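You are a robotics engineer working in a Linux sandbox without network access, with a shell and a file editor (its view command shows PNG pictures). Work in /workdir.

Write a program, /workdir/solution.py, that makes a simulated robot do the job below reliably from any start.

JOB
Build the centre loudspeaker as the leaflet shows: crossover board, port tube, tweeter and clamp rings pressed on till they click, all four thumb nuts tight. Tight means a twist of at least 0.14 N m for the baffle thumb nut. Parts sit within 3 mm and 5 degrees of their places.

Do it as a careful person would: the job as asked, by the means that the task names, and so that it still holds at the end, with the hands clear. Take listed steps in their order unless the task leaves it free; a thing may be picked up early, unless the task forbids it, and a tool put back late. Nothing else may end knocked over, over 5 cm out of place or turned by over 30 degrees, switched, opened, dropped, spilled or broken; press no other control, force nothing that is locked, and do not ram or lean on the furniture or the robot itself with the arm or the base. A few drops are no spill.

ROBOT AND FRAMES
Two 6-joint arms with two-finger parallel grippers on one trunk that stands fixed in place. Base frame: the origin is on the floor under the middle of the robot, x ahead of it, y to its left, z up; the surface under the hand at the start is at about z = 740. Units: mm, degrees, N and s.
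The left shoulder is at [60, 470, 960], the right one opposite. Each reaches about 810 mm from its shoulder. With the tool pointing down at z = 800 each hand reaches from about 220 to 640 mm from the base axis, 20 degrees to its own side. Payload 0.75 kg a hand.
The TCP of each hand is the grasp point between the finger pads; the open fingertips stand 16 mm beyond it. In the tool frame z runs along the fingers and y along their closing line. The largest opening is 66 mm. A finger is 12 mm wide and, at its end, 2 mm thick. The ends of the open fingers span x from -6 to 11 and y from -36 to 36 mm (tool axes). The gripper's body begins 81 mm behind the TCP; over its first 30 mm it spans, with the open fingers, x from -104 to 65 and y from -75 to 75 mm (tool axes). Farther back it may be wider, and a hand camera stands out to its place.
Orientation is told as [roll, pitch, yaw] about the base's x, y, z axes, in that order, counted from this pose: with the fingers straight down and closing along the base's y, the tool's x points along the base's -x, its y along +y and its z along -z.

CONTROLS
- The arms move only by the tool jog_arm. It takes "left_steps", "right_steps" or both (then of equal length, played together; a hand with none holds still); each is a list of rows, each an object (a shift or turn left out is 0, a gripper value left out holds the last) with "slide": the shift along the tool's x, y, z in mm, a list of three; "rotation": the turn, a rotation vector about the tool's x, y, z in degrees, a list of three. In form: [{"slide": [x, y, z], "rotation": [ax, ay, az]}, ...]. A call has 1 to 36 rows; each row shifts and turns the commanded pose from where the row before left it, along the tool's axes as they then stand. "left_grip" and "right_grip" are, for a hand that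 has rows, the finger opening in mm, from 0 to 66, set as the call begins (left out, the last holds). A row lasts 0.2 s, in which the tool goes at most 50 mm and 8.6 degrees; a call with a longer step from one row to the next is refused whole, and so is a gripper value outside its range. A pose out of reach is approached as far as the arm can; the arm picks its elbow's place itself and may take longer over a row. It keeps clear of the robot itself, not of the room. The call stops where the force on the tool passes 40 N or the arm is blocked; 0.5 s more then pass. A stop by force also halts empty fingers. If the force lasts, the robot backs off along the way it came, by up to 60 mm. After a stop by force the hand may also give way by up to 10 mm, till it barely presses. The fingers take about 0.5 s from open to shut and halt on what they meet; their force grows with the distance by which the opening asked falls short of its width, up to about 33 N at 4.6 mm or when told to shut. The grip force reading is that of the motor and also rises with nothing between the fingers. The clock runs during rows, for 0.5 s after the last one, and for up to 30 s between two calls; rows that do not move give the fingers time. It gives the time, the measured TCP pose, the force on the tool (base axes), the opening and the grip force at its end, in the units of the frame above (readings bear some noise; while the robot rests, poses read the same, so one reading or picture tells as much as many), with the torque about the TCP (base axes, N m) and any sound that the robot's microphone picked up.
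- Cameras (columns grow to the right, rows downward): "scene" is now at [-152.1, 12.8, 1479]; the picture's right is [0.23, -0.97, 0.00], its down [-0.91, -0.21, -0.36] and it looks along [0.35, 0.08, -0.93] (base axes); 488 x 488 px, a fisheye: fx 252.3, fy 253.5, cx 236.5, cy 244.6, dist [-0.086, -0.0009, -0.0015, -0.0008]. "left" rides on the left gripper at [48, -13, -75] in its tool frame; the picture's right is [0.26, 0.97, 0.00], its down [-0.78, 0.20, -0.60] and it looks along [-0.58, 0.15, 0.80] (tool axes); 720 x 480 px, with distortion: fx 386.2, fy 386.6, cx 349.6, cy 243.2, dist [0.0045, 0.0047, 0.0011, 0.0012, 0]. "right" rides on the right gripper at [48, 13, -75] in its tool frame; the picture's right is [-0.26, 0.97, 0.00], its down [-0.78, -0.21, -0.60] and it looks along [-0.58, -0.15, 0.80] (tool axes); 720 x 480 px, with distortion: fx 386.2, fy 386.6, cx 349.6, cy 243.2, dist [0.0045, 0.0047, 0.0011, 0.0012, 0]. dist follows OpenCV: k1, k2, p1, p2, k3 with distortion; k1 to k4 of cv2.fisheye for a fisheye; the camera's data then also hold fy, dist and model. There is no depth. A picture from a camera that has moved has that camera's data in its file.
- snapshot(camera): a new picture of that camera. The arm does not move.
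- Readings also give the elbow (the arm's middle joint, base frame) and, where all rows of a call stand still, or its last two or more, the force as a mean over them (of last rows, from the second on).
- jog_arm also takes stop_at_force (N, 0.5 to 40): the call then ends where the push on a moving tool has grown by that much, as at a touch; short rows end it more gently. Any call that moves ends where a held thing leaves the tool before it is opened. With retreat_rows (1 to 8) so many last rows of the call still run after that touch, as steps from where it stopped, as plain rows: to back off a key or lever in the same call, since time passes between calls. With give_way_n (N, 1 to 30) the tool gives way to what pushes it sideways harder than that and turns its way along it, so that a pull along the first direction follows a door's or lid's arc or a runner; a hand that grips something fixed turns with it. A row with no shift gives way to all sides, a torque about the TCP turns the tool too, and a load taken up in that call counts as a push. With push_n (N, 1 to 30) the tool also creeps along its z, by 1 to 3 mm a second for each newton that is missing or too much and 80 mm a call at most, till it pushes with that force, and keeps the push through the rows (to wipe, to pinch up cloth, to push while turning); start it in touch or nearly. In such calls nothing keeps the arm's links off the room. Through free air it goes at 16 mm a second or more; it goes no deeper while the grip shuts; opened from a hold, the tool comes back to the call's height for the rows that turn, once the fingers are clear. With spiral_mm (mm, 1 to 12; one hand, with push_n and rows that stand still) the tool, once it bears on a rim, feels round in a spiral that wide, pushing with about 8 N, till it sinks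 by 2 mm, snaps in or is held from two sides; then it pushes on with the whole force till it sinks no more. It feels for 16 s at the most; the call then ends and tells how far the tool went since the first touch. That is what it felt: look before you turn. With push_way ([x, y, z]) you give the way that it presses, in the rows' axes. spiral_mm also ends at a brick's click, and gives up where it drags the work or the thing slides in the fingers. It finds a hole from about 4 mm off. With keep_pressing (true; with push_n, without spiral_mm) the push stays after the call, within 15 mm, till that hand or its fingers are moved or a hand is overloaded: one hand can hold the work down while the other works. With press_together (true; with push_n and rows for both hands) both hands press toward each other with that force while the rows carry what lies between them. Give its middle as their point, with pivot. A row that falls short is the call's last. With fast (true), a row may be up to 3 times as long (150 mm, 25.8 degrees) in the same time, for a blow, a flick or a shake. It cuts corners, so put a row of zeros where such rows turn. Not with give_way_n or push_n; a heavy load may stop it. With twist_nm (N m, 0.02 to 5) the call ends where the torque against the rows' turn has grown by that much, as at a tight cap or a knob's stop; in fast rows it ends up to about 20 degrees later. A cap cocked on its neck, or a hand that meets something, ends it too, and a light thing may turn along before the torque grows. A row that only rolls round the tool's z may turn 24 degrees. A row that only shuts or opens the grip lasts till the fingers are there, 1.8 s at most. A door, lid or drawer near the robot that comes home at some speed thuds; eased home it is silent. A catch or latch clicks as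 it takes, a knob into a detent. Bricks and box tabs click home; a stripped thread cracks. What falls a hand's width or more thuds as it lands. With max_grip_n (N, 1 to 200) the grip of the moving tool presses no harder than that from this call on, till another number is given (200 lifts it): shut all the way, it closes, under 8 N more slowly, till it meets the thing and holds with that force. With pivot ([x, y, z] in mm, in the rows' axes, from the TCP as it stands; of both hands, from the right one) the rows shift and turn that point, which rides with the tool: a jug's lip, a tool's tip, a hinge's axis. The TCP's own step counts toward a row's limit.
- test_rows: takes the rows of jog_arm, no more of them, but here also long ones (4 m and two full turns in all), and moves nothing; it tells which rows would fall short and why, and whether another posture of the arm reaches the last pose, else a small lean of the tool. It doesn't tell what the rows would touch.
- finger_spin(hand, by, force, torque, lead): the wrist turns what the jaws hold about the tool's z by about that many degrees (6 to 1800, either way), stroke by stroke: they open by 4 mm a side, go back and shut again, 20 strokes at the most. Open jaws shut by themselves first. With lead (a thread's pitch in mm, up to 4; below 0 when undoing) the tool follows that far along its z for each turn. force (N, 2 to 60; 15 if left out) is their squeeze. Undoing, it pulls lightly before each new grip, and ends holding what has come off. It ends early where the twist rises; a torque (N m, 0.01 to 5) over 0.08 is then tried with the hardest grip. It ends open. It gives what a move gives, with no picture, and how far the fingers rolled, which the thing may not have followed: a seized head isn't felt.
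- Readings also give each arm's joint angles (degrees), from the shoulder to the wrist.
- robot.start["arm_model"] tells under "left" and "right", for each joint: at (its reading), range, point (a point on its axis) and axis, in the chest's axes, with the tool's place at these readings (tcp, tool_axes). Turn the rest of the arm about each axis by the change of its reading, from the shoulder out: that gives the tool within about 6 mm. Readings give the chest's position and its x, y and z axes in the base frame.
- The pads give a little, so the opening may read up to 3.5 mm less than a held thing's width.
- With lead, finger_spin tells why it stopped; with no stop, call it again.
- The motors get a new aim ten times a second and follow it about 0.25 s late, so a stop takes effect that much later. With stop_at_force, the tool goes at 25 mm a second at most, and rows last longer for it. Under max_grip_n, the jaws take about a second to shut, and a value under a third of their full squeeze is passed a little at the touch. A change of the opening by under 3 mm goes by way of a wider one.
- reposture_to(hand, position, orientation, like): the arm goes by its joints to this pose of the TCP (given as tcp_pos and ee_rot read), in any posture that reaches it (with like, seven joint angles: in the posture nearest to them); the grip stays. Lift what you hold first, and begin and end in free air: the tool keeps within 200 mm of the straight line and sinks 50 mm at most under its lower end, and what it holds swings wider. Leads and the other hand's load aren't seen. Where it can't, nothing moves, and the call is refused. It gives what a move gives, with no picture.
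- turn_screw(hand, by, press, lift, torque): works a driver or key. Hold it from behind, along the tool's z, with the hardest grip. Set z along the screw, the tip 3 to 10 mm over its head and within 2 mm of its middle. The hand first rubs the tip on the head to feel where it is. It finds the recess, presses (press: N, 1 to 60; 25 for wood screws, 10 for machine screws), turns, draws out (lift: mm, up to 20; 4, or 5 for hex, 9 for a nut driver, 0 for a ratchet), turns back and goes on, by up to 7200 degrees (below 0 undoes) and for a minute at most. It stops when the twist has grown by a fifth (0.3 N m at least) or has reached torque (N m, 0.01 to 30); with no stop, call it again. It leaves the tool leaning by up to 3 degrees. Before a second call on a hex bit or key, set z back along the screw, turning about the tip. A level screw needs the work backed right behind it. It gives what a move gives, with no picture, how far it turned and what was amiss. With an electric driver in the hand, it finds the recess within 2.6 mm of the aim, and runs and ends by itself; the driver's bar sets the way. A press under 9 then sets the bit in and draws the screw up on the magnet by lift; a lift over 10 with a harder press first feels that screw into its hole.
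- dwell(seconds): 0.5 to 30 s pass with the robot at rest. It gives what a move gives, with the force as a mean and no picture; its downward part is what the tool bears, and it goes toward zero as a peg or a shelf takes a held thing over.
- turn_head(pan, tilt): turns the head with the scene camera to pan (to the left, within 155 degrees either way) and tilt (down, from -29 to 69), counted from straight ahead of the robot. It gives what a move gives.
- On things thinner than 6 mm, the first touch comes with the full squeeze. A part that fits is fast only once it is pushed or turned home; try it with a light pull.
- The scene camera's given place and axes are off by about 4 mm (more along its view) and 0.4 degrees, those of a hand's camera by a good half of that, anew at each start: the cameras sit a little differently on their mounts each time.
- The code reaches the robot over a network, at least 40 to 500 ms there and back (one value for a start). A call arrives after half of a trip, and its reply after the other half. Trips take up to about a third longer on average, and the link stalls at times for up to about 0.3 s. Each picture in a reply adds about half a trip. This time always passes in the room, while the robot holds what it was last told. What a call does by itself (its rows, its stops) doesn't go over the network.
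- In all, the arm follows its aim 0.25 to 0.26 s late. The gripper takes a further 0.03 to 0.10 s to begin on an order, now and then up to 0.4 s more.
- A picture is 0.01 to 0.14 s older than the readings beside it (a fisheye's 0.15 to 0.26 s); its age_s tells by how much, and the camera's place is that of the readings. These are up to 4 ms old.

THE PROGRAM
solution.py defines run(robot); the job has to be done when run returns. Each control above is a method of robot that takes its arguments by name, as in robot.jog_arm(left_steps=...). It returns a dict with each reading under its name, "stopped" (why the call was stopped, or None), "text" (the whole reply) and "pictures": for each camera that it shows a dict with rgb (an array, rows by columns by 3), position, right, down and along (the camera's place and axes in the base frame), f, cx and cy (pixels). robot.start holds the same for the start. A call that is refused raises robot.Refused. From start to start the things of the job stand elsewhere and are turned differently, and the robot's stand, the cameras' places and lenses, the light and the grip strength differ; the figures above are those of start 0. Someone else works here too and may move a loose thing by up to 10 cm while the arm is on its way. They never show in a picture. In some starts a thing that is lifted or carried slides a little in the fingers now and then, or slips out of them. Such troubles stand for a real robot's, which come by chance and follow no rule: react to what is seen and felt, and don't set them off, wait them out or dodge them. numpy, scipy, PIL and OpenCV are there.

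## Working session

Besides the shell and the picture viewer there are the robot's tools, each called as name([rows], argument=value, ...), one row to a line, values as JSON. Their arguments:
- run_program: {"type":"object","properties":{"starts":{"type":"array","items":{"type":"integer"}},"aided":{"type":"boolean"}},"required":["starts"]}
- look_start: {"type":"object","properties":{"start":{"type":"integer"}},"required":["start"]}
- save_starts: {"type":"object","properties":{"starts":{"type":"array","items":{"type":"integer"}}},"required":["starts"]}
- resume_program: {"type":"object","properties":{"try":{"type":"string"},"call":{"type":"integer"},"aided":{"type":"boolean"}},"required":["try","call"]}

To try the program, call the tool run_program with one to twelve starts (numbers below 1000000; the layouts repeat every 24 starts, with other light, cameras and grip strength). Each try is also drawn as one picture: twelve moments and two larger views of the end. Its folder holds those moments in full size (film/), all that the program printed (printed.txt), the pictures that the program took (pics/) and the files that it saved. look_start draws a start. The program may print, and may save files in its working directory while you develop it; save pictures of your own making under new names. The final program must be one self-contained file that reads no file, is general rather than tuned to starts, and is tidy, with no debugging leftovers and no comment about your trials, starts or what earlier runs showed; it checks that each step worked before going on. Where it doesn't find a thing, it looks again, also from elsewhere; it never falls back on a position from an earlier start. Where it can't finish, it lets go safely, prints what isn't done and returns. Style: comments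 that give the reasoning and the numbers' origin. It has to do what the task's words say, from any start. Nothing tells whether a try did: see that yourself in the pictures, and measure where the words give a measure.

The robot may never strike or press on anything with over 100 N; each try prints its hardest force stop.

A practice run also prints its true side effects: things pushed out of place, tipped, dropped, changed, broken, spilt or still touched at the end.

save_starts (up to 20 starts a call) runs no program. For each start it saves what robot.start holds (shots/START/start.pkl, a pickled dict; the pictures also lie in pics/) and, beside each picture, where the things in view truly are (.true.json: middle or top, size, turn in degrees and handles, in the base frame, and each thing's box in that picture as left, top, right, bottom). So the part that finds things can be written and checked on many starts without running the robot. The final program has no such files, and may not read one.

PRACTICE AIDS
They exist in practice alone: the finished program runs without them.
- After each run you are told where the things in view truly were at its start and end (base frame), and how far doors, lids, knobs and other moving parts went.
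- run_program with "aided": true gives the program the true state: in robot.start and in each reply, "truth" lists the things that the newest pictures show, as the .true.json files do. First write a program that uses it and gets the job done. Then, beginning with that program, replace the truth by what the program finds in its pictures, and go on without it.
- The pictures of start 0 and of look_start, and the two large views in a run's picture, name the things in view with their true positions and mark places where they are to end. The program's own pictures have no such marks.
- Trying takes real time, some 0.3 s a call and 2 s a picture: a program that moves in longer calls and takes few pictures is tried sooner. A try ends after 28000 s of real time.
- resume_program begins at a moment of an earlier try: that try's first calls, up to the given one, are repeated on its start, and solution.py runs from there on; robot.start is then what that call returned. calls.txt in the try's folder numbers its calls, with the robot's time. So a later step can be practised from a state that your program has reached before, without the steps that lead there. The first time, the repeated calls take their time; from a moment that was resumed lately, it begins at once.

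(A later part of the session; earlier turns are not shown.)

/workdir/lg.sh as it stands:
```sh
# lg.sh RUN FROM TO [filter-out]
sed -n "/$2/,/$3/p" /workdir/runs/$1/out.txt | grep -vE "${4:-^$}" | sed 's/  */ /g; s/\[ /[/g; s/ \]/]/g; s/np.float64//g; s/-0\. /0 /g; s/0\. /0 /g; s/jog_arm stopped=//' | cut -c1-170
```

```bash
cd /workdir; cat src/k_bench.py src/l_handling.py
```

```text
# ----------------------------------------------------------------------------
# Getting to know the bench: the large things, the arms' errors, the parts.
# ----------------------------------------------------------------------------


class Bench:
    def __init__(self, robot):
        self.robot = robot
        self.world = World()
        self.calibration = Calibration({
            side: inv(read_pose(side, robot.start))
            @ View(robot.start["pictures"][side]).given for side in SIDES})
        self.arms = [Arm(robot, side, self.calibration, self.world) for side in SIDES]
        self.cabinet = None
        self.views = []  # pictures that still show the loose parts as they lie
        self.dice = np.random.default_rng(1)  # so that no two searches are alike
        self.busy = None  # the arm that is not parked

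    def use(self, arm):
        """Make room for an arm."""
        if self.busy not in (None, arm):
            self.busy.park()
        self.busy = arm
        return arm

    def head_view(self, pan=0, tilt=48):
        self.use(None)
        self.robot.turn_head(pan=pan, tilt=tilt)
        self.robot.dwell(seconds=0.5)
        return View(self.robot.snapshot(camera="scene")["pictures"]["scene"])

    def find_large_things(self):
        for arm in self.arms:
            arm.find_fingers([View(self.robot.start["pictures"][arm.side])])
            arm.park()
        wanted = {
            "cabinet": (rim_shape(), (300, 700), (-300, 400), (-90, 85)),
            "driver tray": (tray_shape(135, 125, NESTS), (350, 650), (-550, 0),
                            (-25, 25)),
            "panel tray": (tray_shape(150, 140), (350, 650), (150, 650), (-25, 25)),
            "leaflet": (leaflet_shape(), (550, 900), (-250, 400), (-25, 25)),
            "front edge": (edge_shape(), (170, 390), (0, 0), (-5, 5))}
        found = {}
        for pan, tilt in ((0, 48), (15, 40), (-15, 56)):
            view = self.head_view(pan, tilt)
            for name in wanted.keys() - found.keys():
                shape, *region = wanted[name]
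                fit = view.scan(shape, TABLE, *region)
                if fit.good(0.45):
                    found[name] = Thing(name, shape, fit.pose)
            if len(found) == len(wanted):
                break
        else:
            raise Trouble(f"not to be seen: {', '.join(wanted.keys() - found.keys())}")
        self.world.edge = found.pop("front edge").pose
        self.world.things = [found[name] for name in wanted if name in found]
        self.world.trays = [found["driver tray"], found["panel tray"]]
        x, y = found["panel tray"].pose[:2, 3]
        self.world.things.append(Part(BAFFLE, view.scan(
            BAFFLE.shape, TABLE + BAFFLE_POSTS, (x - 60, x + 60), (y - 120, y + 120),
            (-25, 25)).pose))
        self.cabinet = self.world.cabinet = found["cabinet"]
        self.cabinet.shape = CABINET

    def cabinet_vantages(self, arm):
        """Poses that show much of the cabinet, high enough for any error."""
        poses = []
        for x, yaw, tilt, distance in grid((-70, 0, 70), span(-140, 140, 35),
                                           (-10, 15, 40), (230, 300)):
            pose = arm.facing(apply(self.cabinet.pose, (x, 0, 40)), yaw, tilt,
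                              distance, (350, 180))
            eye = apply(inv(self.cabinet.pose) @ pose, arm.mount[:3, 3])
            if (arm.reaches(pose, REACH - 15) and abs(eye[1]) < 0.6 * eye[2]
                    and arm.points(pose)[:, 2].min() > CRUISE
                    and self.world.clearance(arm.points(pose), within=50) >= 50):
                poses.append(pose)
        return poses

    def calibrate(self):
        """Look at the cabinet from the poses that tell most about each arm."""
        seen_by_head = self.cabinet.pose
        landmark = None
        for arm in self.arms:
            self.use(arm)
            poses, views = self.cabinet_vantages(arm), []

            def news(pose):
                """What a picture from a pose would tell, less the way there."""
                joints = inverse(arm.side, pose)
                doubt = self.calibration.spread(arm.side, joints,
                                                self.cabinet.pose[:3, 3])
                return (np.linalg.slogdet(doubt + covariance(3 * SIGHTING_SPREAD))[1]
                        * bool(views) - np.abs(joints - arm.joints).max() / 300)

            for _ in range(min(14, len(poses))):
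                arm.travel(poses.pop(int(np.argmax([news(pose) for pose in poses]))))
                view = arm.look()
                doubt = self.calibration.spread(arm.side, arm.joints,
                                                self.cabinet.pose[:3, 3])
                # The head cannot tell the cabinet's two ends apart.
                turns, own = ((0, 180), 8) if landmark is None else ((0,), 2)
                doubt += covariance((own, own, 2, 0.5, 0.5, 1))
                fits = sorted((view.locate(CABINET, self.cabinet.pose @ rz(turn),
                                           doubt, tries=6) for turn in turns),
                              key=lambda fit: -fit.share)
                if not fits[0].good(0.62, 120) or any(
                        fit.share > fits[0].share - 0.08 for fit in fits[1:]):
                    continue
                if landmark is None:
                    if fits[0].pose[:3, 0] @ seen_by_head[:3, 0] < 0:
                        seen_by_head = seen_by_head @ rz(180)
                    landmark = self.calibration.new_landmark(seen_by_head)
                self.calibration.add(landmark, view, fits[0])
                self.cabinet.pose = self.calibration.landmarks[landmark]
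                views.append(view)
                if len(views) == 8:
                    break
            if len(views) < 4:
                raise Trouble(f"the {arm.side} hand does not make out the cabinet")
            arm.find_fingers(views)
            arm.sample.wood = wood_in(views)
            for view in views:
                view.wood = arm.sample.wood
            self.views += views
        for view in self.views:
            view.camera = self.calibration.camera(view.side, view.joints)
        # What the head saw is off by as much as it was for the cabinet.
        error = shift(*(self.cabinet.pose - seen_by_head)[:3, 3])
        self.world.edge = error @ self.world.edge
        for thing in self.world.things:
            if thing is not self.cabinet:
                thing.pose = error @ thing.pose

    def survey(self, points, targets, distance, need, most):
        """Pictures that together show points in as much detail as is needed.

        The hands face some of the targets, from no lower than clears all
        that may stand on the bench, and take most pictures at the most.
        """
        options = []
        for arm, target, yaw, tilt in itertools.product(
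                self.arms, targets, span(-150, 150, 50), (-20, 0, 20, 42)):
            pose = arm.facing(target, yaw + self.dice.uniform(-20, 20),
                              tilt + self.dice.uniform(-8, 8), distance)
            if arm.reaches(pose, REACH - 10):
                hand = arm.points(pose)
                if (hand[:, 2].min() > TABLE + min(distance / 3, 120)
                        and self.world.clearance(hand) > 25):
                    options.append((arm, pose, arm.preview(pose).detail(
                        points, self.world.cover())))
        lack, chosen = np.full(len(points), need), []
        while options and len(chosen) < most:
            # No one picture counts for more than half of what a point needs.
            gains = [np.minimum(np.minimum(detail, need / 2), lack) for *_, detail in options]
            best = np.argmax([gain.sum() * (1.3 if option[0] is self.busy else 1)
                              for gain, option in zip(gains, options)])
            if gains[best].mean() < 0.008 * need:
                break
            lack -= gains[best]
            chosen.append(options.pop(best)[:2])
        views = []
        while chosen:
            arm, pose = chosen.pop(int(np.argmin([
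                np.abs(inverse(arm.side, pose) - arm.joints).max() + 999 * (arm is not self.busy)
                for arm, pose in chosen])))
            self.use(arm).travel(pose, grip=OPEN)
            views.append(arm.look())
        return views

    def look_closely(self, point, size, most=2):
        """Some pictures from near by of a thing of that size."""
        points = point + grid(*[(-size / 2, 0, size / 2)] * 2, [0])
        return self.survey(points, [point] * 2, 150 + size / 2, 3.0 * most, most)

    def sight(self, kind, cells, tips=(0,), by_colour=True):
        """Add the missing parts of a kind that are seen in some cells."""
        checked = []
        for fit in self.world.sightings(kind, self.views, cells, tips, by_colour):
            if len(self.world.parts(kind)) == len(kind.seats) or not fit.good(0.4):
                break
            middle = Part(kind, fit.pose).middle
            if (any(norm(middle - other) < 20 for other in checked)
                    or any(part.distance(middle[None]) < 2 for part in self.world.parts())):
                continue
            checked.append(middle)
            # Other things reach shares of about 0.65 from afar, and a nut is
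            # too small to tell from there which way up it lies.
            if fit.share < 0.78 or any(tips) or kind is NUT:
                views = self.look_closely(middle, kind.size)
                self.views += views
                close = self.world.sightings(kind, views, self.world.ground([middle]),
                                             (0, *kind.tips * (any(tips) or kind is NUT)),
                                             by_colour) if views else []
                print('  close', kind.name, middle.round(), '%.2f' % fit.share, [(round(c.share, 2), round(tilt_of(c.pose))) for c in close[:3]], N())  #DBG
                if not close or not close[0].good(0.62):
                    continue
                fit = close[0]
            self.world.things.append(Part(kind, fit.pose))

    def find_parts(self):
        """Look all over the bench until every loose part is found."""
        cells = self.world.cells()
        baffle, = self.world.parts(BAFFLE)
        for attempt in range(3):
            self.views += self.survey(cells + 10 * EZ, cells[attempt::5], 330, 1.7, 14)
            for tray in self.world.trays:
                fit = fit_in_all(self.views, tray.shape, tray.pose,
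                                 (5, 5, 0.1, 0.01, 0.01, 1), self.world.cover())
                tray.pose = fit.pose if fit.good(0.4) else tray.pose
            baffle.pose = max((fit_in_all(self.views, baffle.shape, baffle.pose @ rz(turn),
                                          (10, 8, 0.5, 0.1, 0.1, 2)) for turn in (0, 180)),
                              key=lambda fit: fit.share).pose
            self.sight_missing(cells, by_colour=attempt < 2)
            if not self.missing():
                return

    def sight_missing(self, cells, by_colour=True):
        for tipped in (False, True):
            # Nuts come last: known parts then hide what might pass for one.
            for kind in sorted(self.missing(), key=lambda kind: kind is NUT):
                if kind.tips or not tipped:
                    self.sight(kind, cells, kind.tips if tipped else (0,), by_colour)

    def find_again(self, part):
        """Forget where a part was, and look for it ever farther round there."""
        self.world.things.remove(part)
        count = len(self.world.parts(part.kind))
        self.views = []
        for radius in (130, 260):
            cells = self.world.cells(part.middle, radius)
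            self.views += self.survey(cells + 10 * EZ, cells[::len(cells) // 15 + 1],
                                      280, 2.0, 7)
            self.sight_missing(cells)
            if len(self.world.parts(part.kind)) > count:
                return

    def recheck(self, parts):
        """See that some loose parts still lie where they were last seen."""
        middles = np.array([part.middle for part in parts])
        tops = np.array([part.middle + EZ * (part.kind.top / 2 + 6) for part in parts])
        views = self.survey(tops, middles, 290, 2.0, 5) if parts else []
        for part in parts:
            cover = self.world.cover(part)
            if any(view.detail(part.middle[None], cover)[0] > 0.7 for view in views):
                fit = fit_in_all(views, part.kind.shape, part.pose,
                                 leeway(part.kind, part.pose, 2), cover)
                print('  recheck', part.name, '%.2f' % fit.share, fit.count)  #DBG
                if not fit.good(0.45, 10):
                    raise Lost(part, "has been moved")

    def missing(self):
        return [kind for kind in KINDS if len(self.world.parts(kind)) < len(kind.seats)]


# ----------------------------------------------------------------------------
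# Picking parts up and putting them down on the bench.
# ----------------------------------------------------------------------------


class Handling(Bench):
    def watch(self, arm, part, aside):
        """Bring a loose part's pose up to date from a new picture."""
        view = arm.look()
        for spread in (aside, 3 * aside):
            fit = view.locate(part.kind.shape, part.pose,
                              leeway(part.kind, part.pose, spread, 0.4), self.world.cover(part))
            print('  watch %.2f' % fit.share, fit.count, difference(fit.pose, part.pose).round(1)[[0, 1, 2, 5]], N())  #DBG
            if fit.good(0.5):
                part.pose = fit.pose
                return
        raise Lost(part, "is no longer where it lay")

    def pick(self, part, grasp):
        """Take a part, looking at it on the way, and lift it."""
        arm = self.use(grasp.arm)
        hold = inv(grasp.tool) @ part.pose
        inside = self.cabinet.outside(part.middle) < 0
        arm.travel(arm.backed(grasp.tool, 60 + 20 * inside), grip=OPEN)
        self.watch(arm, part, 3)
        arm.grip(grasp.gap)
        arm.glide(arm.backed(part.pose @ inv(hold), 26))
        self.watch(arm, part, 1)
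        tool, part.origin = part.pose @ inv(hold), part.pose
        arm.creep(tool, (15, 5, 1.5, 0), -tool[:3, 2])
        print('  pick', part.name, arm.side, 'lean', round(180 - tilt_of(tool)), 'gap', grasp.gap, 'miss', arm.miss(tool).round(1)[:3], N())  #DBG
        arm.grip(0)
        self.views = []
        if not -5.5 < arm.gap - part.kind.width < 3.5:  # the pads give by up to 3.5 mm
            self.let_go(arm, grasp.gap)
            raise Trouble(f"the fingers did not get the {part.name}")
        # The fingers centre the part between them; the rest of the miss stays.
        slip = apply(inv(arm.pose()), apply(tool, TIP)) - TIP
        arm.load, arm.hold = part, shift(slip[0], 0, slip[2]) @ hold
        arm.glide(arm.raised(arm.pose(), 35 + 45 * inside), 6)
        self.check_hold(arm, fresh=True)

    def check_hold(self, arm, fresh=False):
        """See how the part sits in the fingers now, and return the picture.

        Edges behind it can mislead, so unless a fresh measure is asked for,
        the old one stands while it fits about as well.
        """
        part, view = arm.load, arm.look()
        tool = arm.pose()
        pose = tool @ arm.hold
        best = old = view.fit(part.kind.shape, pose, np.full(6, 0.03), reaches=(2, 2))
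        # It slides along the pads, and turns most easily about the closing line.
        carry = lever(pose[:3, 3] - apply(tool, TIP)) @ both_axes(tool)
        for scale in (1, 3, 7):
            spread = covariance((1.2 * scale ** 0.7, 0.5, 1.2 * scale ** 0.7,
                                 0.8 * scale ** 0.5, 2.0 * scale, scale ** 0.5))
            fit = view.locate(part.kind.shape, pose, carry @ spread @ carry.T)
            if fit.good(best.share + (-0.05 if fresh and best is old else 0.15), 20):
                best = fit
            if best.good(0.6, 20):
                break
        print('  hold %.2f %.2f' % (old.share, best.share), best.count, 'gap', arm.gap, difference(inv(tool) @ best.pose, arm.hold).round(1) if best is not old else '', N())  #DBG
        if not best.good(0.35, 15):
            raise Askew(f"the {part.name} sits askew in the fingers")
        if best is not old:
            part.pose, arm.hold = best.pose, inv(tool) @ best.pose
        return view

    def let_go(self, arm, gap, back=30):
        """Open the fingers and draw them back."""
        arm.load = None
        arm.grip(gap)
        arm.glide(arm.backed(arm.pose(), back), 6)

    def put_down(self, arm, pose, gap):
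        """Set the held part down on the bench."""
        part = arm.load
        arm.travel(shift(z=25) @ pose @ inv(arm.hold))
        with contextlib.suppress(Askew):
            self.check_hold(arm)
        tool = pose @ inv(arm.hold)
        arm.creep(tool, (8, 3))
        arm.glide(shift(z=-2) @ tool, 2, push=0)
        self.let_go(arm, gap)
        part.pose = pose

    def spots(self, part, stance, sides, wish):
        """Free places for a part that some arms reach, the best first.

        wish gives the cost of places for what is to come after.
        """
        low, high = sorted(tray.pose[1, 3] for tray in self.world.trays)
        places = grid(span(240, 660, 10), span(low - 100, high + 100, 10),
                      range(0, 180, 15) if part.kind.period else [0])
        points = self.world.ground(places)
        hull = cv2.convexHull(np.float32(apply(stance, part.shape.samples[:, :3])[:, :2]))[:, 0]
        hull = (hull[::len(hull) // 12 + 1] if part.kind.period
                else np.array(around(norm(hull).max(), 0, 30))[:, :2])
        outline = placed(places, np.vstack([hull, (hull + np.roll(hull, 1, 0)) / 2, hull / 3]))
        room = self.world.inboard(outline) - 15
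        for thing in self.world.things:
            if thing in self.world.trays:
                inside = np.sign(thing.outside(points))[:, None]
                room = np.minimum(room, inside * thing.outside(outline) + 6)
                for centre, _, radii in thing.shape.cones:
                    room = np.minimum(room, 8 - radii[0] + norm(
                        apply(inv(thing.pose), outline)[..., :2] - centre))
            elif thing is not part:
                room = np.minimum(room, thing.outside(outline) - thing.shape.bounds[1][2] / 8)
        room = room.min(1)
        if self.world.fitted(BAFFLE) and part.kind in (NUT, TUBE):
            # Small parts can change hands on the baffle, between its openings.
            ledges = apply(self.cabinet.pose, grid((-80, -12, 40), (-37, 37), [FRONT]))
            points, places = np.vstack([points, ledges]), np.vstack([places, ledges * (1, 1, 0)])
            room = np.r_[room, np.full(len(ledges), 13)]
        apart = distances(points)[[side in sides for side in SIDES]].min(0)
        cost = (lean_for(apart) / 8 + wish(points) - np.minimum(room, 30) / 12
                + norm(points - part.middle) / 200)
        tried = []
        for n in np.argsort(cost)[room[np.argsort(cost)] > 12]:
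            if all(norm(places[n] - other) > 28 for other in tried):
                tried.append(places[n])
                yield flat_pose(*points[n], places[n, 2])
            if len(tried) == 40:
                return

    def landings(self, part, takes, wish, stance=np.eye(4)):
        """Ways to put a part down in a stance: the take, its pose and the opening."""
        sides = {take.arm.side for take in takes}
        for spot in self.spots(part, stance, sides, wish) if takes else ():
            options = []
            for take, turn in itertools.product(
                    takes, range(0, 360, 180 if part.kind.period else 20)):
                pose = spot @ rz(turn) @ stance
                tool = pose @ inv(part.pose) @ take.tool
                lean = 180 - tilt_of(tool)
                if lean < max(LEANS) + 3 and take.arm.reaches(tool):
                    options.append((take.cost + take.arm.effort(tool) + (lean / 20) ** 2,
                                    take, pose, tool))
            for _, take, pose, tool in sorted(options, key=lambda option: option[0]):
                leave = judge(take.arm, part, tool, ROOM_TO_LEAVE[:2], 0)
                if leave:
                    yield take, pose, leave.gap
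                    if tilt_of(stance) < 25:
                        break

    def carry(self, part, ways):
        """Move a part in the first of some ways; False if there is none."""
        for take, pose, gap in ways:
            print('carry', part.name, part.middle.round(), round(tilt_of(part.pose)), '->', pose[:3, 3].round(), round(tilt_of(pose)), N())  #DBG
            self.pick(part, take)
            self.put_down(take.arm, pose, gap)
            return True
        return False

    def takes(self, part):
        if part.upright:
            return list(grasps(self.arms, part, part.pose, ROOM_TO_TAKE).values())
        return tipped_grasps(self.arms, part, part.pose) if part.kind.tips else []

    def move_aside(self, part, wish, useful=lambda pose: True):
        """Carry a part to a better place; False if there is no way.

        One that has tipped over is stood up on the way, or else turned so
        that the next move can do it.
        """
        takes, tip = self.takes(part), tilt_of(part.pose)
        if part.upright:
            return self.carry(part, (way for way in self.landings(part, takes, wish)
                                     if useful(way[1])))
        # Let go within 12 degrees of a stance, a part falls into it by itself.
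        for stance, short in itertools.product((0, *part.kind.tips), (0, 12)):
            if stance + short > tip + 5:
                break
            ways = self.landings(part, takes, wish, lying(part.kind, stance + short))
            if self.carry(part, (way for way in ways
                                 if not stance or self.can_turn_on(part, way[1]))):
                part.pose = (part.pose @ inv(lying(part.kind, stance + short))
                             @ lying(part.kind, stance))
                return True
        return False

    def can_turn_on(self, part, pose):
        """Whether a tipped part could be taken from well toward its top."""
        return any(tilt_of(inv(pose) @ grasp.tool @ DOWN) < tilt_of(pose) - 36
                   for grasp in tipped_grasps(self.arms, part, pose))

    def rake(self, part):
        """Pull a part that no hand can close on toward the robot, from behind."""
        foot = self.world.ground([part.middle])[0]
        outline = apply(part.pose, part.shape.samples[:, :3])
        gap, options = min(part.kind.size / 2, 30), []
        for arm, turn, lean, yaw, far in itertools.product(
                self.arms, span(-80, 80, 20), span(0, 42, 7), (0, 180), (90, 60, 35)):
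            out = heading(foot - shoulder(arm.side))
            way = rz(out + turn)[:3, 0]
            behind = ((outline - foot) @ (way + EZ * np.tan(np.radians(lean)))).max() + 12
            tool = (flat_pose(*foot + behind * way + 5 * EZ, out + turn + yaw)
                    @ leaning(lean if yaw else -lean))
            if arm.reaches(tool):
                options.append((lean / 2 - far * np.cos(np.radians(turn)), arm, tool, -far * way))
        for _, arm, tool, pull in sorted(options, key=lambda option: option[0]):
            hand = arm.points(tool, gap, 3.0)
            swept = np.vstack([np.vstack([hand, outline + 2 * EZ]) + share * pull
                               for share in np.linspace(0.15, 1, 7)])
            if (self.world.clearance(hand) > 0 and self.world.clearance(swept, (part,)) > 0
                    and self.world.inboard(outline + pull).min() > 20):
                print('rake', part.name, part.middle.round(), pull.round(), round(180 - tilt_of(tool)), N())  #DBG
                seen = inv(part.pose) @ tool
                self.use(arm).travel(arm.backed(tool, 75), grip=OPEN)
                self.watch(arm, part, 3)
                tool = part.pose @ seen
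                arm.glide(shift(z=part.kind.top + 10) @ tool, grip=gap)
                arm.creep(tool, (8, 2, 0))
                arm.creep(tool, np.linspace(0.2, 1, 5), pull)
                arm.glide(shift(*-unit(pull) * 8) @ arm.pose())
                arm.glide(arm.raised(arm.pose(), part.kind.top + 20))
                part.pose = shift(*pull - 8 * unit(pull)) @ part.pose
                self.find_again(part)
                return True
        return False

    def unblock(self, part):
        """Move away a neighbour that keeps the hands from a part."""
        if self.takes(part):
            return False
        others = [other for other in self.world.loose() if other is not part]
        everything = self.world.things
        self.world.things = [thing for thing in everything if thing not in others]
        takes = self.takes(part)
        self.world.things = everything
        for take in sorted(takes, key=lambda take: take.cost)[:3]:
            hand = take.arm.points(take.tool, take.gap, 3.0)
            for other in others:
                if other.distance(hand) <= 0 and self.move_aside(other, away_from(hand[::20])):
                    return True
        return False

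    def free_hands(self):
        """Put down whatever a hand still holds."""
        for arm in self.arms:
            part = arm.load
            if part:
                held = [Grasp(0, arm, arm.pose(), OPEN)]
                for _, pose, gap in itertools.chain(*(
                        self.landings(part, held, near(arm.side), lying(part.kind, tip))
                        for tip in (0, *part.kind.tips))):
                    self.put_down(arm, pose, gap)
                    break
                else:
                    self.put_down(arm, part.origin, part.kind.width + 6)


def lean_for(distance):
    """About how far a hand must lean to reach that far from its shoulder."""
    return np.maximum(distance - (REACH - 30), 0) / np.radians(HAND)


def near(side):
    """A wish for places where that arm can take a part with its hand upright."""
    return lambda points: lean_for(norm((points - shoulder(side))[:, :2])) / 4


def away_from(avoided):
    """A wish for places at least 80 mm from some points."""
    return lambda points: np.maximum(
        80 - norm((points[:, None] - avoided)[..., :2]).min(1), 0)
```

```bash
cd /workdir; cat src/m_cabinet.py src/o_steps.py src/z_run.py harness.py
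```

```text
# ----------------------------------------------------------------------------
# Drawing the cabinet near. The nuts can only be spun with the hand upright,
# and the cabinet often stands too far back for that.
# ----------------------------------------------------------------------------

UPRIGHT_REACH = 560.0  # from the shoulder, seen from above, at the studs' height
FOOTPRINT = np.array([(x, y, 0) for x in span(-145, 145, 37) for y in (-55, 55)]
                     + [(x, y, 0) for x in (-145, 145) for y in (-27, 0, 27)], float)
OUTLINE = Shape()
OUTLINE.box((-157, 145), (-55, 55), (0, 1))


def slide_length(change):
    """How far the cabinet's ends go in a change of its place."""
    return norm(change[..., :2]) + 145 * np.abs(np.radians(wrap(change[..., 2])))


class Workplace(Handling):
    def find_cabinet(self, view, aside=1.5):
        """Bring the cabinet's pose, and that of all fitted to it, up to date."""
        closed = any(part.seat is not None for part in self.world.parts(BAFFLE))
        cover = self.world.cover(self.cabinet, *self.world.parts(BAFFLE) * closed)
        for spread in (aside, 4 * aside):
            fit = view.locate(CLOSED_CABINET if closed else CABINET,
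                              levelled(self.cabinet.pose, TABLE),
                              (spread, spread, 0.4, 0.1, 0.1, spread / 3), cover)
            print('  cab %.2f' % fit.share, fit.count, difference(fit.pose, self.cabinet.pose)[[0, 1, 2, 5]].round(1))  #DBG
            if fit.good(0.55, 60):
                self.cabinet.pose = fit.pose
                for part in self.world.parts():
                    if part.seat is not None:
                        part.pose = fit.pose @ part.seat
                return fit
        return None

    def strain(self, places):
        """A cost of how hard the job is to reach with the cabinet at places."""
        def cost(distance, limit):
            return ((np.maximum(distance - limit + 45, 0) / 30) ** 2
                    + np.maximum(distance - limit, 0)).sum(-1)

        # The hand may lean a little for all but the nuts. The baffle and the
        # brace have to go in by the hand that takes them from their tray.
        own = distances(self.world.parts(BAFFLE)[0].middle).argmin()
        return (cost(distances(placed(places, STUDS)).min(0), UPRIGHT_REACH)
                + cost(distances(placed(places, [(-75, 0), (-6, 0)]))[own],
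                       UPRIGHT_REACH + 25)
                + cost(distances(placed(places, [(-35, 0), (26, 0), (95, 0)])).min(0),
                       UPRIGHT_REACH + 20))

    def room_round(self, places, fixed):
        """How far the cabinet would be from some things and the bench's edge."""
        points = placed(places, FOOTPRINT)
        return np.min([thing.outside(points) for thing in fixed]
                      + [self.world.inboard(points) + 8], axis=(0, 2))

    def in_the_way(self, places, parts):
        """For each place, which of some parts the cabinet would come too near."""
        places = np.vstack([place_of(self.cabinet.pose), places])
        points = placed(places, grid(span(-152, 140, 25), span(-50, 50, 25)))
        room = np.array([norm((points - part.middle)[..., :2]).min(1)
                         - norm(part.shape.samples[:, :2]).max()
                         for part in parts]).reshape(-1, len(places)).T
        return room[1:] < np.minimum(room[0] - 2, 20)

    def plan_slide(self, movable):
        """The places through which to slide the cabinet to the best one."""
        fixed = [thing for thing in self.world.things if thing is not self.cabinet
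                 and thing not in movable and thing.seat is None]
        start = place_of(self.cabinet.pose)
        places = start + grid(np.arange(-300, 31, 6), np.arange(-200, 201, 8),
                              np.arange(-120, 121, 6))
        least = min(12.0, self.room_round(start[None], fixed)[0] - 1)
        places = places[self.room_round(places, fixed) >= least]
        costs = (self.strain(places) + np.abs(places - start)[:, 2] / 20
                 + np.minimum(slide_length(places - start) / 20, 2)
                 + np.maximum(12 - self.room_round(places, fixed), 0) / 4)
        order = np.argsort(costs)[:600]
        places, costs = places[order], costs[order]
        costs += 0.7 * np.any([self.in_the_way(start + share * (places - start), movable)
                               for share in (0.33, 0.67, 1)], axis=0).sum(1)
        for goal in places[np.argsort(costs)]:
            count = int(slide_length(goal - start) // 10) + 1
            shares = np.linspace(0, 1, count + 1)[:, None]
            for bulge in sorted(grid((0, 25, 50), span(-60, 60, 15), [0]), key=norm):
                path = start + shares * (goal - start) + np.sin(np.pi * shares) * bulge
                if self.room_round(path, fixed).min() >= least - 3:
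                    return path
        return start[None]

    def wall_grasp(self, path):
        """A grasp on a wall, and through how many of the places it can go."""
        way = apply(inv(pose_of(path[0])), pose_of(path[min(8, len(path) - 1)])[:3, 3])
        walls = [(x, y, 0) for x in (-108, -45, -20, 0, 25, 50, 75, 100) for y in (-50.6, 50.6)]
        walls += [(x, 0, 90) for x in (-140.7, 140.7)]
        options = []
        for arm, (x, y, yaw), turn, lean in itertools.product(
                self.arms, walls, (0, 180), (0, 12, -12, 24, -24, 34)):
            grasp = shift(x, y, RIM - 16) @ rz(yaw + turn) @ ry(lean) @ DOWN @ shift(*-TIP)
            tools = list(itertools.takewhile(
                lambda tool: arm.reaches(tool, REACH - 8),
                (pose_of(place) @ grasp for place in path)))
            if len(tools) > 1:
                # The fingers bear least twist on the line of the pull.
                twist = abs(np.cross((x, y, 0), unit(way))[2]) + 0.3 * np.hypot(x, y)
                options.append((twist / 25 + abs(lean) / 15 + 8 * (1 - len(tools) / len(path))
                                + max(map(arm.effort, tools)) / 2, arm, tools))
        for _, arm, tools in sorted(options, key=lambda option: option[0]):
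            if min(self.world.clearance(arm.points(tool, 36, 8.0), (self.cabinet,))
                   for tool in tools) > 0:
                return arm, tools[0], len(tools)
        raise Trouble("no hand gets hold of the cabinet")

    def slide(self, path):
        """Grip a wall and slide the cabinet along as much of a path as can be."""
        arm, tool, count = self.wall_grasp(path)
        hold = inv(tool) @ pose_of(path[0])
        self.use(arm).travel(arm.backed(tool, 45), grip=36)
        self.find_cabinet(arm.look())
        arm.creep(self.cabinet.pose @ inv(hold), (20, 5, 0), -tool[:3, 2])
        arm.grip(0)
        self.views = []
        for places in np.array_split(path[1:count], count // 5 + 1):
            hold = inv(arm.pose()) @ self.cabinet.pose
            reply = arm.glide(pose_of(places[-1]) @ inv(hold), 5, touching=True, rest=1)
            self.cabinet.pose = levelled(arm.pose() @ hold, TABLE)
            if not self.find_cabinet(arm.look(), 4) or reply["stopped"]:
                break
        arm.ease()
        self.let_go(arm, 36, 45)

    def measure_cabinet(self, views=2):
        """Find the cabinet afresh with both hands, which refines their calibration."""
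        landmark = None
        for arm in sorted(self.arms, key=lambda arm: arm is not self.busy):
            poses = self.cabinet_vantages(arm)
            for n in self.dice.permutation(len(poses))[:views]:
                self.use(arm).travel(poses[n], grip=OPEN)
                view = arm.look()
                fit = self.find_cabinet(view, 3)
                if fit:
                    if landmark is None:
                        landmark = self.calibration.new_landmark(levelled(fit.pose, TABLE))
                    self.calibration.add(landmark, view, fit)
        if landmark is None:
            raise Trouble("the cabinet is not where it should be")

    def clear_way(self, path, parts):
        """Carry parts out of the cabinet's way; returns those that stay in it."""
        waiting = list(itertools.compress(parts, self.in_the_way(path[1:], parts).any(0)))
        ghosts = [Thing("way", OUTLINE, pose_of(place)) for place in path[::-3]]
        self.world.things += ghosts
        try:
            for _ in range(2):
                for part in sorted(waiting, key=lambda part: -part.kind.size):
                    seats = placed(path[-1:], [seat[:2, 3] for seat in part.kind.seats])[0]
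                    seat = seats[norm(seats - part.middle).argmin()]
                    if self.move_aside(part, near(list(SIDES)[distances(seat).argmin()])):
                        waiting.remove(part)
        finally:
            self.world.things = [thing for thing in self.world.things if thing not in ghosts]
        return waiting

    def draw_near(self):
        """Clear the way and slide the cabinet to where all of it is in reach."""
        movable = [part for part in self.world.loose() if part.kind not in (BAFFLE, BRACE)]
        while True:
            path = self.plan_slide(movable)
            if slide_length(path[-1] - path[0]) < 1:
                return
            stuck = self.clear_way(path, movable)
            if not stuck:
                break
            movable = [part for part in movable if part not in stuck]
        # Someone may have put a part up to 100 mm nearer to the way meanwhile.
        way = placed(path, FOOTPRINT)
        self.recheck([part for part in movable
                      if norm((way - part.middle)[..., :2]).min() < 100 + part.kind.size / 2])
        for _ in range(5):
            path = path[slide_length(path - place_of(self.cabinet.pose)).argmin():]
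            if len(path) < 2:
                break
            path[0] = place_of(self.cabinet.pose)
            self.slide(path)
        self.measure_cabinet()


# ----------------------------------------------------------------------------
# The whole job.
# ----------------------------------------------------------------------------


def persist(job, step, *arguments, tries=6):
    """Carry out a step, putting right what goes wrong and trying again."""
    trouble = None
    for _ in range(tries):
        try:
            if isinstance(trouble, Lost):
                job.find_again(trouble.part)
            job.free_hands()
            return step(*arguments)
        except Trouble as error:
            trouble = error
            print(f"Trying again: {trouble}.")
            print('  at', N())  #DBG
    raise Stuck(trouble)


def prepare(job):
    """Get to know the bench, and set the cabinet within reach."""
    for step in (job.find_large_things, job.calibrate, job.find_parts, job.draw_near):
        persist(job, step)
        checkpoint(job, step.__name__);step == job.find_parts and report(job)  #DBG


def build(job):
    """The leaflet's steps, in its order."""
    for kind in KINDS:
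        for seat in kind.seats[len(job.world.fitted(kind)):]:
            print('STEP', kind.name, N())  #DBG
            part = persist(job, job.insert, kind, seat)
            if kind is NUT:
                persist(job, job.screw_down, part, tries=2)
            rel(job, kind.name.split()[-1] if kind is not BAFFLE else 'front');checkpoint(job, kind.name.split()[-1] + str(len(job.world.fitted(kind))))  #DBG


def run(robot):
    job = Job(robot)
    try:
        prepare(job)
        build(job)
        print("The loudspeaker is built.")
    except (Stuck, robot.Refused) as error:
        left = [kind.name for kind in KINDS if len(job.world.fitted(kind)) < len(kind.seats)]
        print(f"Stopped: {error}. Not done: {', '.join(left)}.")
    with contextlib.suppress(Trouble, robot.Refused):
        job.free_hands()
    with contextlib.suppress(Trouble, robot.Refused):
        job.use(None)
# ---- development harness (not part of the final program) ----
import pickle as _pk, io as _io, sys as _sys, time as _time, traceback as _tb, contextlib as _cl, base64 as _b64, zlib as _zl, os as _os
np.set_printoptions(suppress=True,linewidth=200,precision=2)
class Rec:
    def __init__(s,robot):
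        s._r=robot;s.start=robot.start;s.Refused=robot.Refused;s.log=[('start',{},s._slim(robot.start))];s.truth=[];s._t(robot.start)
    def _slim(s,r):
        r=dict(r);r['pictures']={k:{**p,'rgb':None} for k,p in r.get('pictures',{}).items()};return r
    def _t(s,r):
        if r.get('truth'): s.truth=r['truth']
    def __getattr__(s,n):
        f=getattr(s._r,n)
        def call(**kw):
            try: r=f(**kw)
            except s.Refused as e: s.log.append((n,kw,{'refused':str(e)}));print('REFUSED',e);raise
            s.log.append((n,kw,s._slim(r)));s._t(r)
            if r.get('stopped') or r.get('heard'): print('  [%d] %s stopped=%s heard=%s'%(len(s.log)-1,n,str(r.get('stopped'))[:110],r.get('heard')))
            return r
        return call
def N(): return len(REC.log)-1
_BLANK=np.zeros((480,720,3),np.uint8)
class _P(_pk.Pickler):
    def persistent_id(s,o):
        if isinstance(o,Rec): return 'ROBOT'
        if isinstance(o,np.ndarray) and o.ndim==3 and o.size>5e5: return '_BLANK'
        return _NAMED.get(id(o))
class _U(_pk.Unpickler):
    def persistent_load(s,k): return REC if k=='ROBOT' else globals()[k]
def checkpoint(obj,name):
    global _NAMED
    _NAMED={id(v):k for k,v in globals().items() if not k.startswith('_') and k!='REC' and ((isinstance(v,type) and v.__module__==Rec.__module__) or (k.isupper() and type(v).__module__==Rec.__module__))}
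    b=_io.BytesIO();_P(b).dump(obj);CHECK.append((name,N(),b.getvalue()));print('== checkpoint',name,'call',N(),'real %.0f'%(_time.time()-_T0))
def restore():
    b=_U(_io.BytesIO(_zl.decompress(_b64.b64decode(STATE)))).load() if STATE else None
    for p in b.world.parts() if b else (): p.shape=p.kind.body
    return b
CHECK=[];FITS=[]
def _spy(name):
    f=getattr(View,name);depth=_spy.depth
    def g(s,shape,*a,**k):
        depth[0]+=1
        try: r=f(s,shape,*a,**k)
        finally: depth[0]-=1
        if not depth[0] and hasattr(s,'_n'):
            px=s.project(apply(r.pose,s.visible(shape,r.pose,k.get('cover',a[2] if len(a)>2 and name!='scan' else ()))[:,:3]));FITS.append((s._n,px[s.sees(px)].astype(np.float16),r.share,r.count,r.pose))
        return r
    setattr(View,name,g)
_spy.depth=[0]
for _n in ('fit','locate','scan'): _spy(_n)
_vi=View.__init__
def _vinit(s,*a,**k): _vi(s,*a,**k);s._n=N()
View.__init__=_vinit
LOOKS=[];_al=Arm.look
def _look(s):
    v=_al(s);LOOKS.append(dict(n=N(),camera=v.camera,mount=s.mount,gap=s.gap,side=s.side));return v
Arm.look=_look
def run(robot):
    global REC,_T0
    cv2.setNumThreads(1)
    REC=Rec(robot);_T0=_time.time();fake=getattr(robot,'fake',0)==1
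    try:
        with (_cl.nullcontext() if fake else _cl.redirect_stdout(open('out.txt','w',buffering=1))):
            try: body(REC)
            except Exception: print(_tb.format_exc())
            import resource;print('END calls',N(),'MB',resource.getrusage(0).ru_maxrss//1024,'real %.0f cpu %.0f'%(_time.time()-_T0,_time.process_time()))
    finally:
        if not fake: _pk.dump(dict(log=REC.log,check=CHECK,fits=FITS,looks=LOOKS,moves=MOVES),open('log.pkl','wb'))
TRUE={}
def _t(s,r):
    if r.get('truth'):
        s.truth=r['truth']
        for t in r['truth']:
            if 'centre' in t:
                L=TRUE.setdefault(t['name'],[]);L[:]=[o for o in L if norm(np.subtract(o['centre'],t['centre']))>8]+[t]
Rec._t=_t
def report(b):
    for p in b.world.parts():
        T=[t for n,L in TRUE.items() if p.name in n and (p.kind is not BAFFLE or 'front' in n) for t in L]
        t=min(T,key=lambda t:norm(t['centre']-p.middle),default=None)
        print('  %-16s'%p.name,p.middle.round(),'tilt %.0f'%tilt_of(p.pose),t and ('err',(p.middle-t['centre']).round(1),t['tilt'],p.kind.period and round(wrap(heading(p.pose[:,0])-t['yaw'],p.kind.period),1)))
def rel(b,name):
    T=REC.truth;c=[t for t in T if 'cabinet' in t['name']] or TRUE['speaker cabinet'][-1:]
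    C=flat_pose(*c[0]['centre'][:2],740,c[0]['yaw'])@shift(6,0,0)
    print('  TRUE',name,[(apply(inv(C),t['centre']).round(1).tolist(),np.subtract(t['foot_top_z'],740).tolist(),t['tilt'],round(wrap(t['yaw']-c[0]['yaw']))) for t in T if name in t['name'] and abs(apply(inv(C),t['centre'])[1])<60 and abs(apply(inv(C),t['centre'])[0])<150])
MOVES=[];_af=Arm.follow;_aj=Arm.jog
def _jog(s,aims,*a,**k):
    s._sent=aims[-1].copy() if len(aims) else None;return _aj(s,aims,*a,**k)
def _follow(s,path,*a,**k):
    m=dict(side=s.side,q0=s.joints.copy(),a0=s.aim.copy(),goal=path[-1].copy(),rows=len(path),k=k,load=s.load and s.load.name);r=_af(s,path,*a,**k)
    m.update(n=N(),sent=s._sent,q=s.joints.copy(),f=r[s.side+'_force'],m=r[s.side+'_moment']);MOVES.append(m);return r
Arm.follow=_follow;Arm.jog=_jog
```

```bash
cd /workdir; sh lg.sh 020_start3 "STEP crossover" "checkpoint pad2" "cab |watch"; echo; sh lg.sh 020_start0 "STEP felt" "Trying" "cab |watch"
```

```text
STEP crossover board 187
carry crossover board [697. 343. 751.] 0 -> [370 257. 746.] 0 187
 pick crossover board left lean 20 gap 49.5 miss [-1.4 0.6 -0.3] 196
 hold 0.96 0.99 149 gap 26.7 [-0.1 0.2 -0.1 -0.2 -0.3 -0.1] 199
 hold 0.94 0.94 141 gap 26.7 201
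 pick crossover board left lean 0 gap 49.5 miss [-0.2 0.8 0.7] 215
 hold 0.64 0.86 102 gap 26.4 [-0.5 -0.1 -0.4 -0.2 -1.7 -0.3] 218
 hold 0.82 0.84 100 gap 26.4 [0 0 0.1 0.2 0.1 0.2] 220
 hold 0.68 0.68 81 gap 26.4 222
 over 4 [-0.3 -0.4 6.7 -0.1 0.2 0.1]
 [225] None heard=snap
 lower -2 [0.3 0 -0.1 0 0.1 0.1] [6. -8. 12.] 225
 seen 0.87 151 [0.1 0.4 -1.1 0.6 -0.1 0.] 229
 TRUE board [([30.4, 0.0, 25.0], [14.0, 36.0], 0, 0)]
== checkpoint board1 call 229 real 418
STEP window brace 229
 pick window brace left lean 0 gap 30 miss [0 -0.3 0.1] 238
 hold 0.62 0.77 62 gap 7.2 [1.1 -1.4 -1.2 1.2 0.6 -0.] 241
 hold 0.61 0.68 54 gap 7.2 [0.4 0.2 -0.4 -0.2 -1.1 0.3] 243
 hold 0.76 0.76 60 gap 7.2 245
 over 2.5 [0.4 0.3 67.4 0 0 -0.1]
 lower 58.0 [0.1 -0.5 60.5 -0.1 0 0.] [0 0 6.] 250
 lower 41.0 [2.8 -0.3 56. 0.4 -0.5 -0.] [-2. -2. 24.] 251
 hold 0.35 0.89 77 gap 6.7 [-2.9 0.9 -0.5 -0.9 -2.6 -0.1] 254
 over 4 [-0.3 -0.1 68.1 -0.3 0.1 -0.1]
 lower 58.0 [0.4 0.1 59.5 -0.2 0 -0.] [1. -3. 5.] 257
 lower 41.0 [0.5 -0.2 41.1 -0.1 0 -0.1] [2. -2. 3.] 258
 lower 24.0 [0.9 -0.1 24.7 -0.1 0 -0.1] [0 -2. 5.] 259
 lower 7.0 [0.5 -0.6 7.1 -0.2 0.1 -0.1] [0 1. 4.] 260
 lower -1.5 [0.7 0.2 0.1 0 0 -0.2] [-1. 2. 7.] 261
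 seen 0.86 119 [-0.3 1. -1.4 0 0.3 0.] 265
 TRUE brace [([-75.1, 0.1, 41.0], [9.0, 73.0], 0, -180)]
== checkpoint brace1 call 265 real 451
STEP felt pad 265
 pick felt pad left lean 0 gap 62 miss [0.2 -0.4 0.4] 274
 hold 0.74 0.92 91 gap 39.0 [-0.2 0 -0.3 -0.2 0.1 0.1] 277
 hold 0.97 0.98 97 gap 39.0 [-0.1 0 0.2 -0.1 -0.2 -0.] 279
 hold 0.97 0.97 96 gap 39.0 281
 over 3 [-0.6 0.2 68.2 -0.1 0.2 0.1]
 lower 58.0 [-0.7 0.4 58.5 0.1 0 0.1] [0 0 4.] 285
 lower 41.0 [-0.5 0.6 41.9 0.2 0 0.] [1. -2. 4.] 286
 lower 24.0 [-0.3 1. 25.7 0.3 0 -0.1] [2. -2. 4.] 287
 lower 7.0 [-0.1 0.8 7.5 0.1 0.1 -0.1] [-2. 2. 5.] 288
 lower -1.5 [0 1. -0.6 0.2 0.1 -0.1] [1. 0 4.] 289
 lower -1 [-1. 1.2 -0.7 0.3 -0.1 -0.1] [-11. 14. 3.] 290
 seen 0.90 78 [1.1 -0.6 -2.3 -0.2 0.1 0.1] 294
 TRUE pad [([-33.3, 0.8, 20.0], [9.0, 31.0], 0, 0)]
== checkpoint pad1 call 294 real 481
STEP felt pad 294
 pick felt pad left lean 0 gap 62 miss [0.5 0 1.5] 303
 hold 0.61 0.97 94 gap 38.6 [0 0 -0.8 0.1 0.4 -0.2] 306
 hold 0.96 0.97 94 gap 38.6 [0 0 0 0.1 0 0.] 308
 hold 0.96 0.96 93 gap 38.6 310
 over 4 [-0.1 0.1 67.8 0 0.1 0.]
 lower 58.0 [-1.3 -0.8 57.5 0 0.2 0.2] [1. -1. 4.] 313
 lower 41.0 [-1.9 -1.4 39.1 -0.2 0.5 0.2] [-4. 6. 3.] 314
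 lower 24.0 [-0.8 -0.7 22. -0.1 0.2 0.1] [2. -2. 4.] 315
 lower 7.0 [-1.3 -1.8 4.3 -0.3 0.3 0.1] [-8. 13. 3.] 316
 lower -1.5 [-0.2 -0.7 -0.7 -0.2 0.1 0.1] [-12. 18. 5.] 317
 lower -1 [3.4 -0.2 -0.8 0.2 -0.5 -0.1] [10 -18. 8.] 318
 seen 0.88 83 [-0.7 0 -0.6 0.4 -0.3 -0.2] 322
 TRUE pad [([-33.3, 0.8, 20.0], [9.0, 31.0], 0, 0), ([95.4, -0.0, 23.0], [9.0, 37.0], 9, 0)]
== checkpoint pad2 call 322 real 517

STEP felt pad 263
 pick felt pad left lean 0 gap 62 miss [-0.3 0.3 0.1] 272
 hold 0.87 0.92 83 gap 38.8 [0.4 0 -0.2 -0.1 -0.1 0.2] 275
 hold 0.22 0.97 88 gap 38.8 [1.4 0 3.3 -0.1 4.7 -0.] 277
 hold 0.89 0.89 81 gap 38.8 279
 over 4 [0.5 0.1 68. 0.1 -0.2 -0.1]
 lower 58.0 [0.5 -0.2 58.9 -0.1 0.1 -0.1] [2. -2. 4.] 282
 lower 41.0 [1.1 -0.2 42.2 -0.2 -0.1 0.] [1. -3. 4.] 283
 lower 24.0 [1.1 -0.5 25.1 -0.3 -0.1 -0.1] [2. -2. 5.] 284
 lower 7.0 [-1. 0.3 8.9 0.2 0.1 0.4] [1. -2. 4.] 285
 lower -1.5 [-0.2 0.1 -0.5 0.1 0.1 0.2] [-1. 2. 4.] 286
 lower -1 [-1.9 0.3 -1. 0.3 0.2 0.3] [-9. 13. 3.] 287
 seen 1.00 83 [1.3 1. -1.9 0.1 -0.4 0.1] 291
 TRUE pad [([-33.0, 1.0, 20.0], [9.0, 31.0], 0, 0)]
== checkpoint pad1 call 291 real 508
STEP felt pad 291
 pick felt pad left lean 0 gap 62 miss [-0.4 -0.2 -0.3] 300
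 hold 0.80 0.95 84 gap 38.7 [0 0 -0.3 -0.1 0.1 0.5] 303
 hold 0.94 0.95 84 gap 38.7 [0 0 -0.1 0 0 0.] 305
 hold 0.92 0.92 81 gap 38.7 307
 over 4 [0.1 -0.6 67.4 0 0 -0.]
 lower 58.0 [0.1 -0.1 57.3 -0.2 0.2 0.] [0 0 4.] 310
 lower 41.0 [-0.5 -0.4 41.5 0 0.1 -0.1] [2. -3. 4.] 311
 lower 24.0 [-1.3 -1.2 22.4 -0.3 0.4 -0.3] [-3. 4. 3.] 312
 lower 7.0 [-1. -0.9 5.9 -0.4 0.5 -0.1] [-2. 3. 4.] 313
 lower -1.5 [-0.3 -0.5 -1.4 -0.2 0.2 -0.] [6. -6. 9.] 314
 lower -1 [3.3 -0.3 -1.2 0 0 -0.] [10 -14. 8.] 315
 seen 0.98 82 [-0.5 0.1 -3.7 0.6 0.4 -0.3] 319
Trying again: the felt pad did not go all the way in.
```

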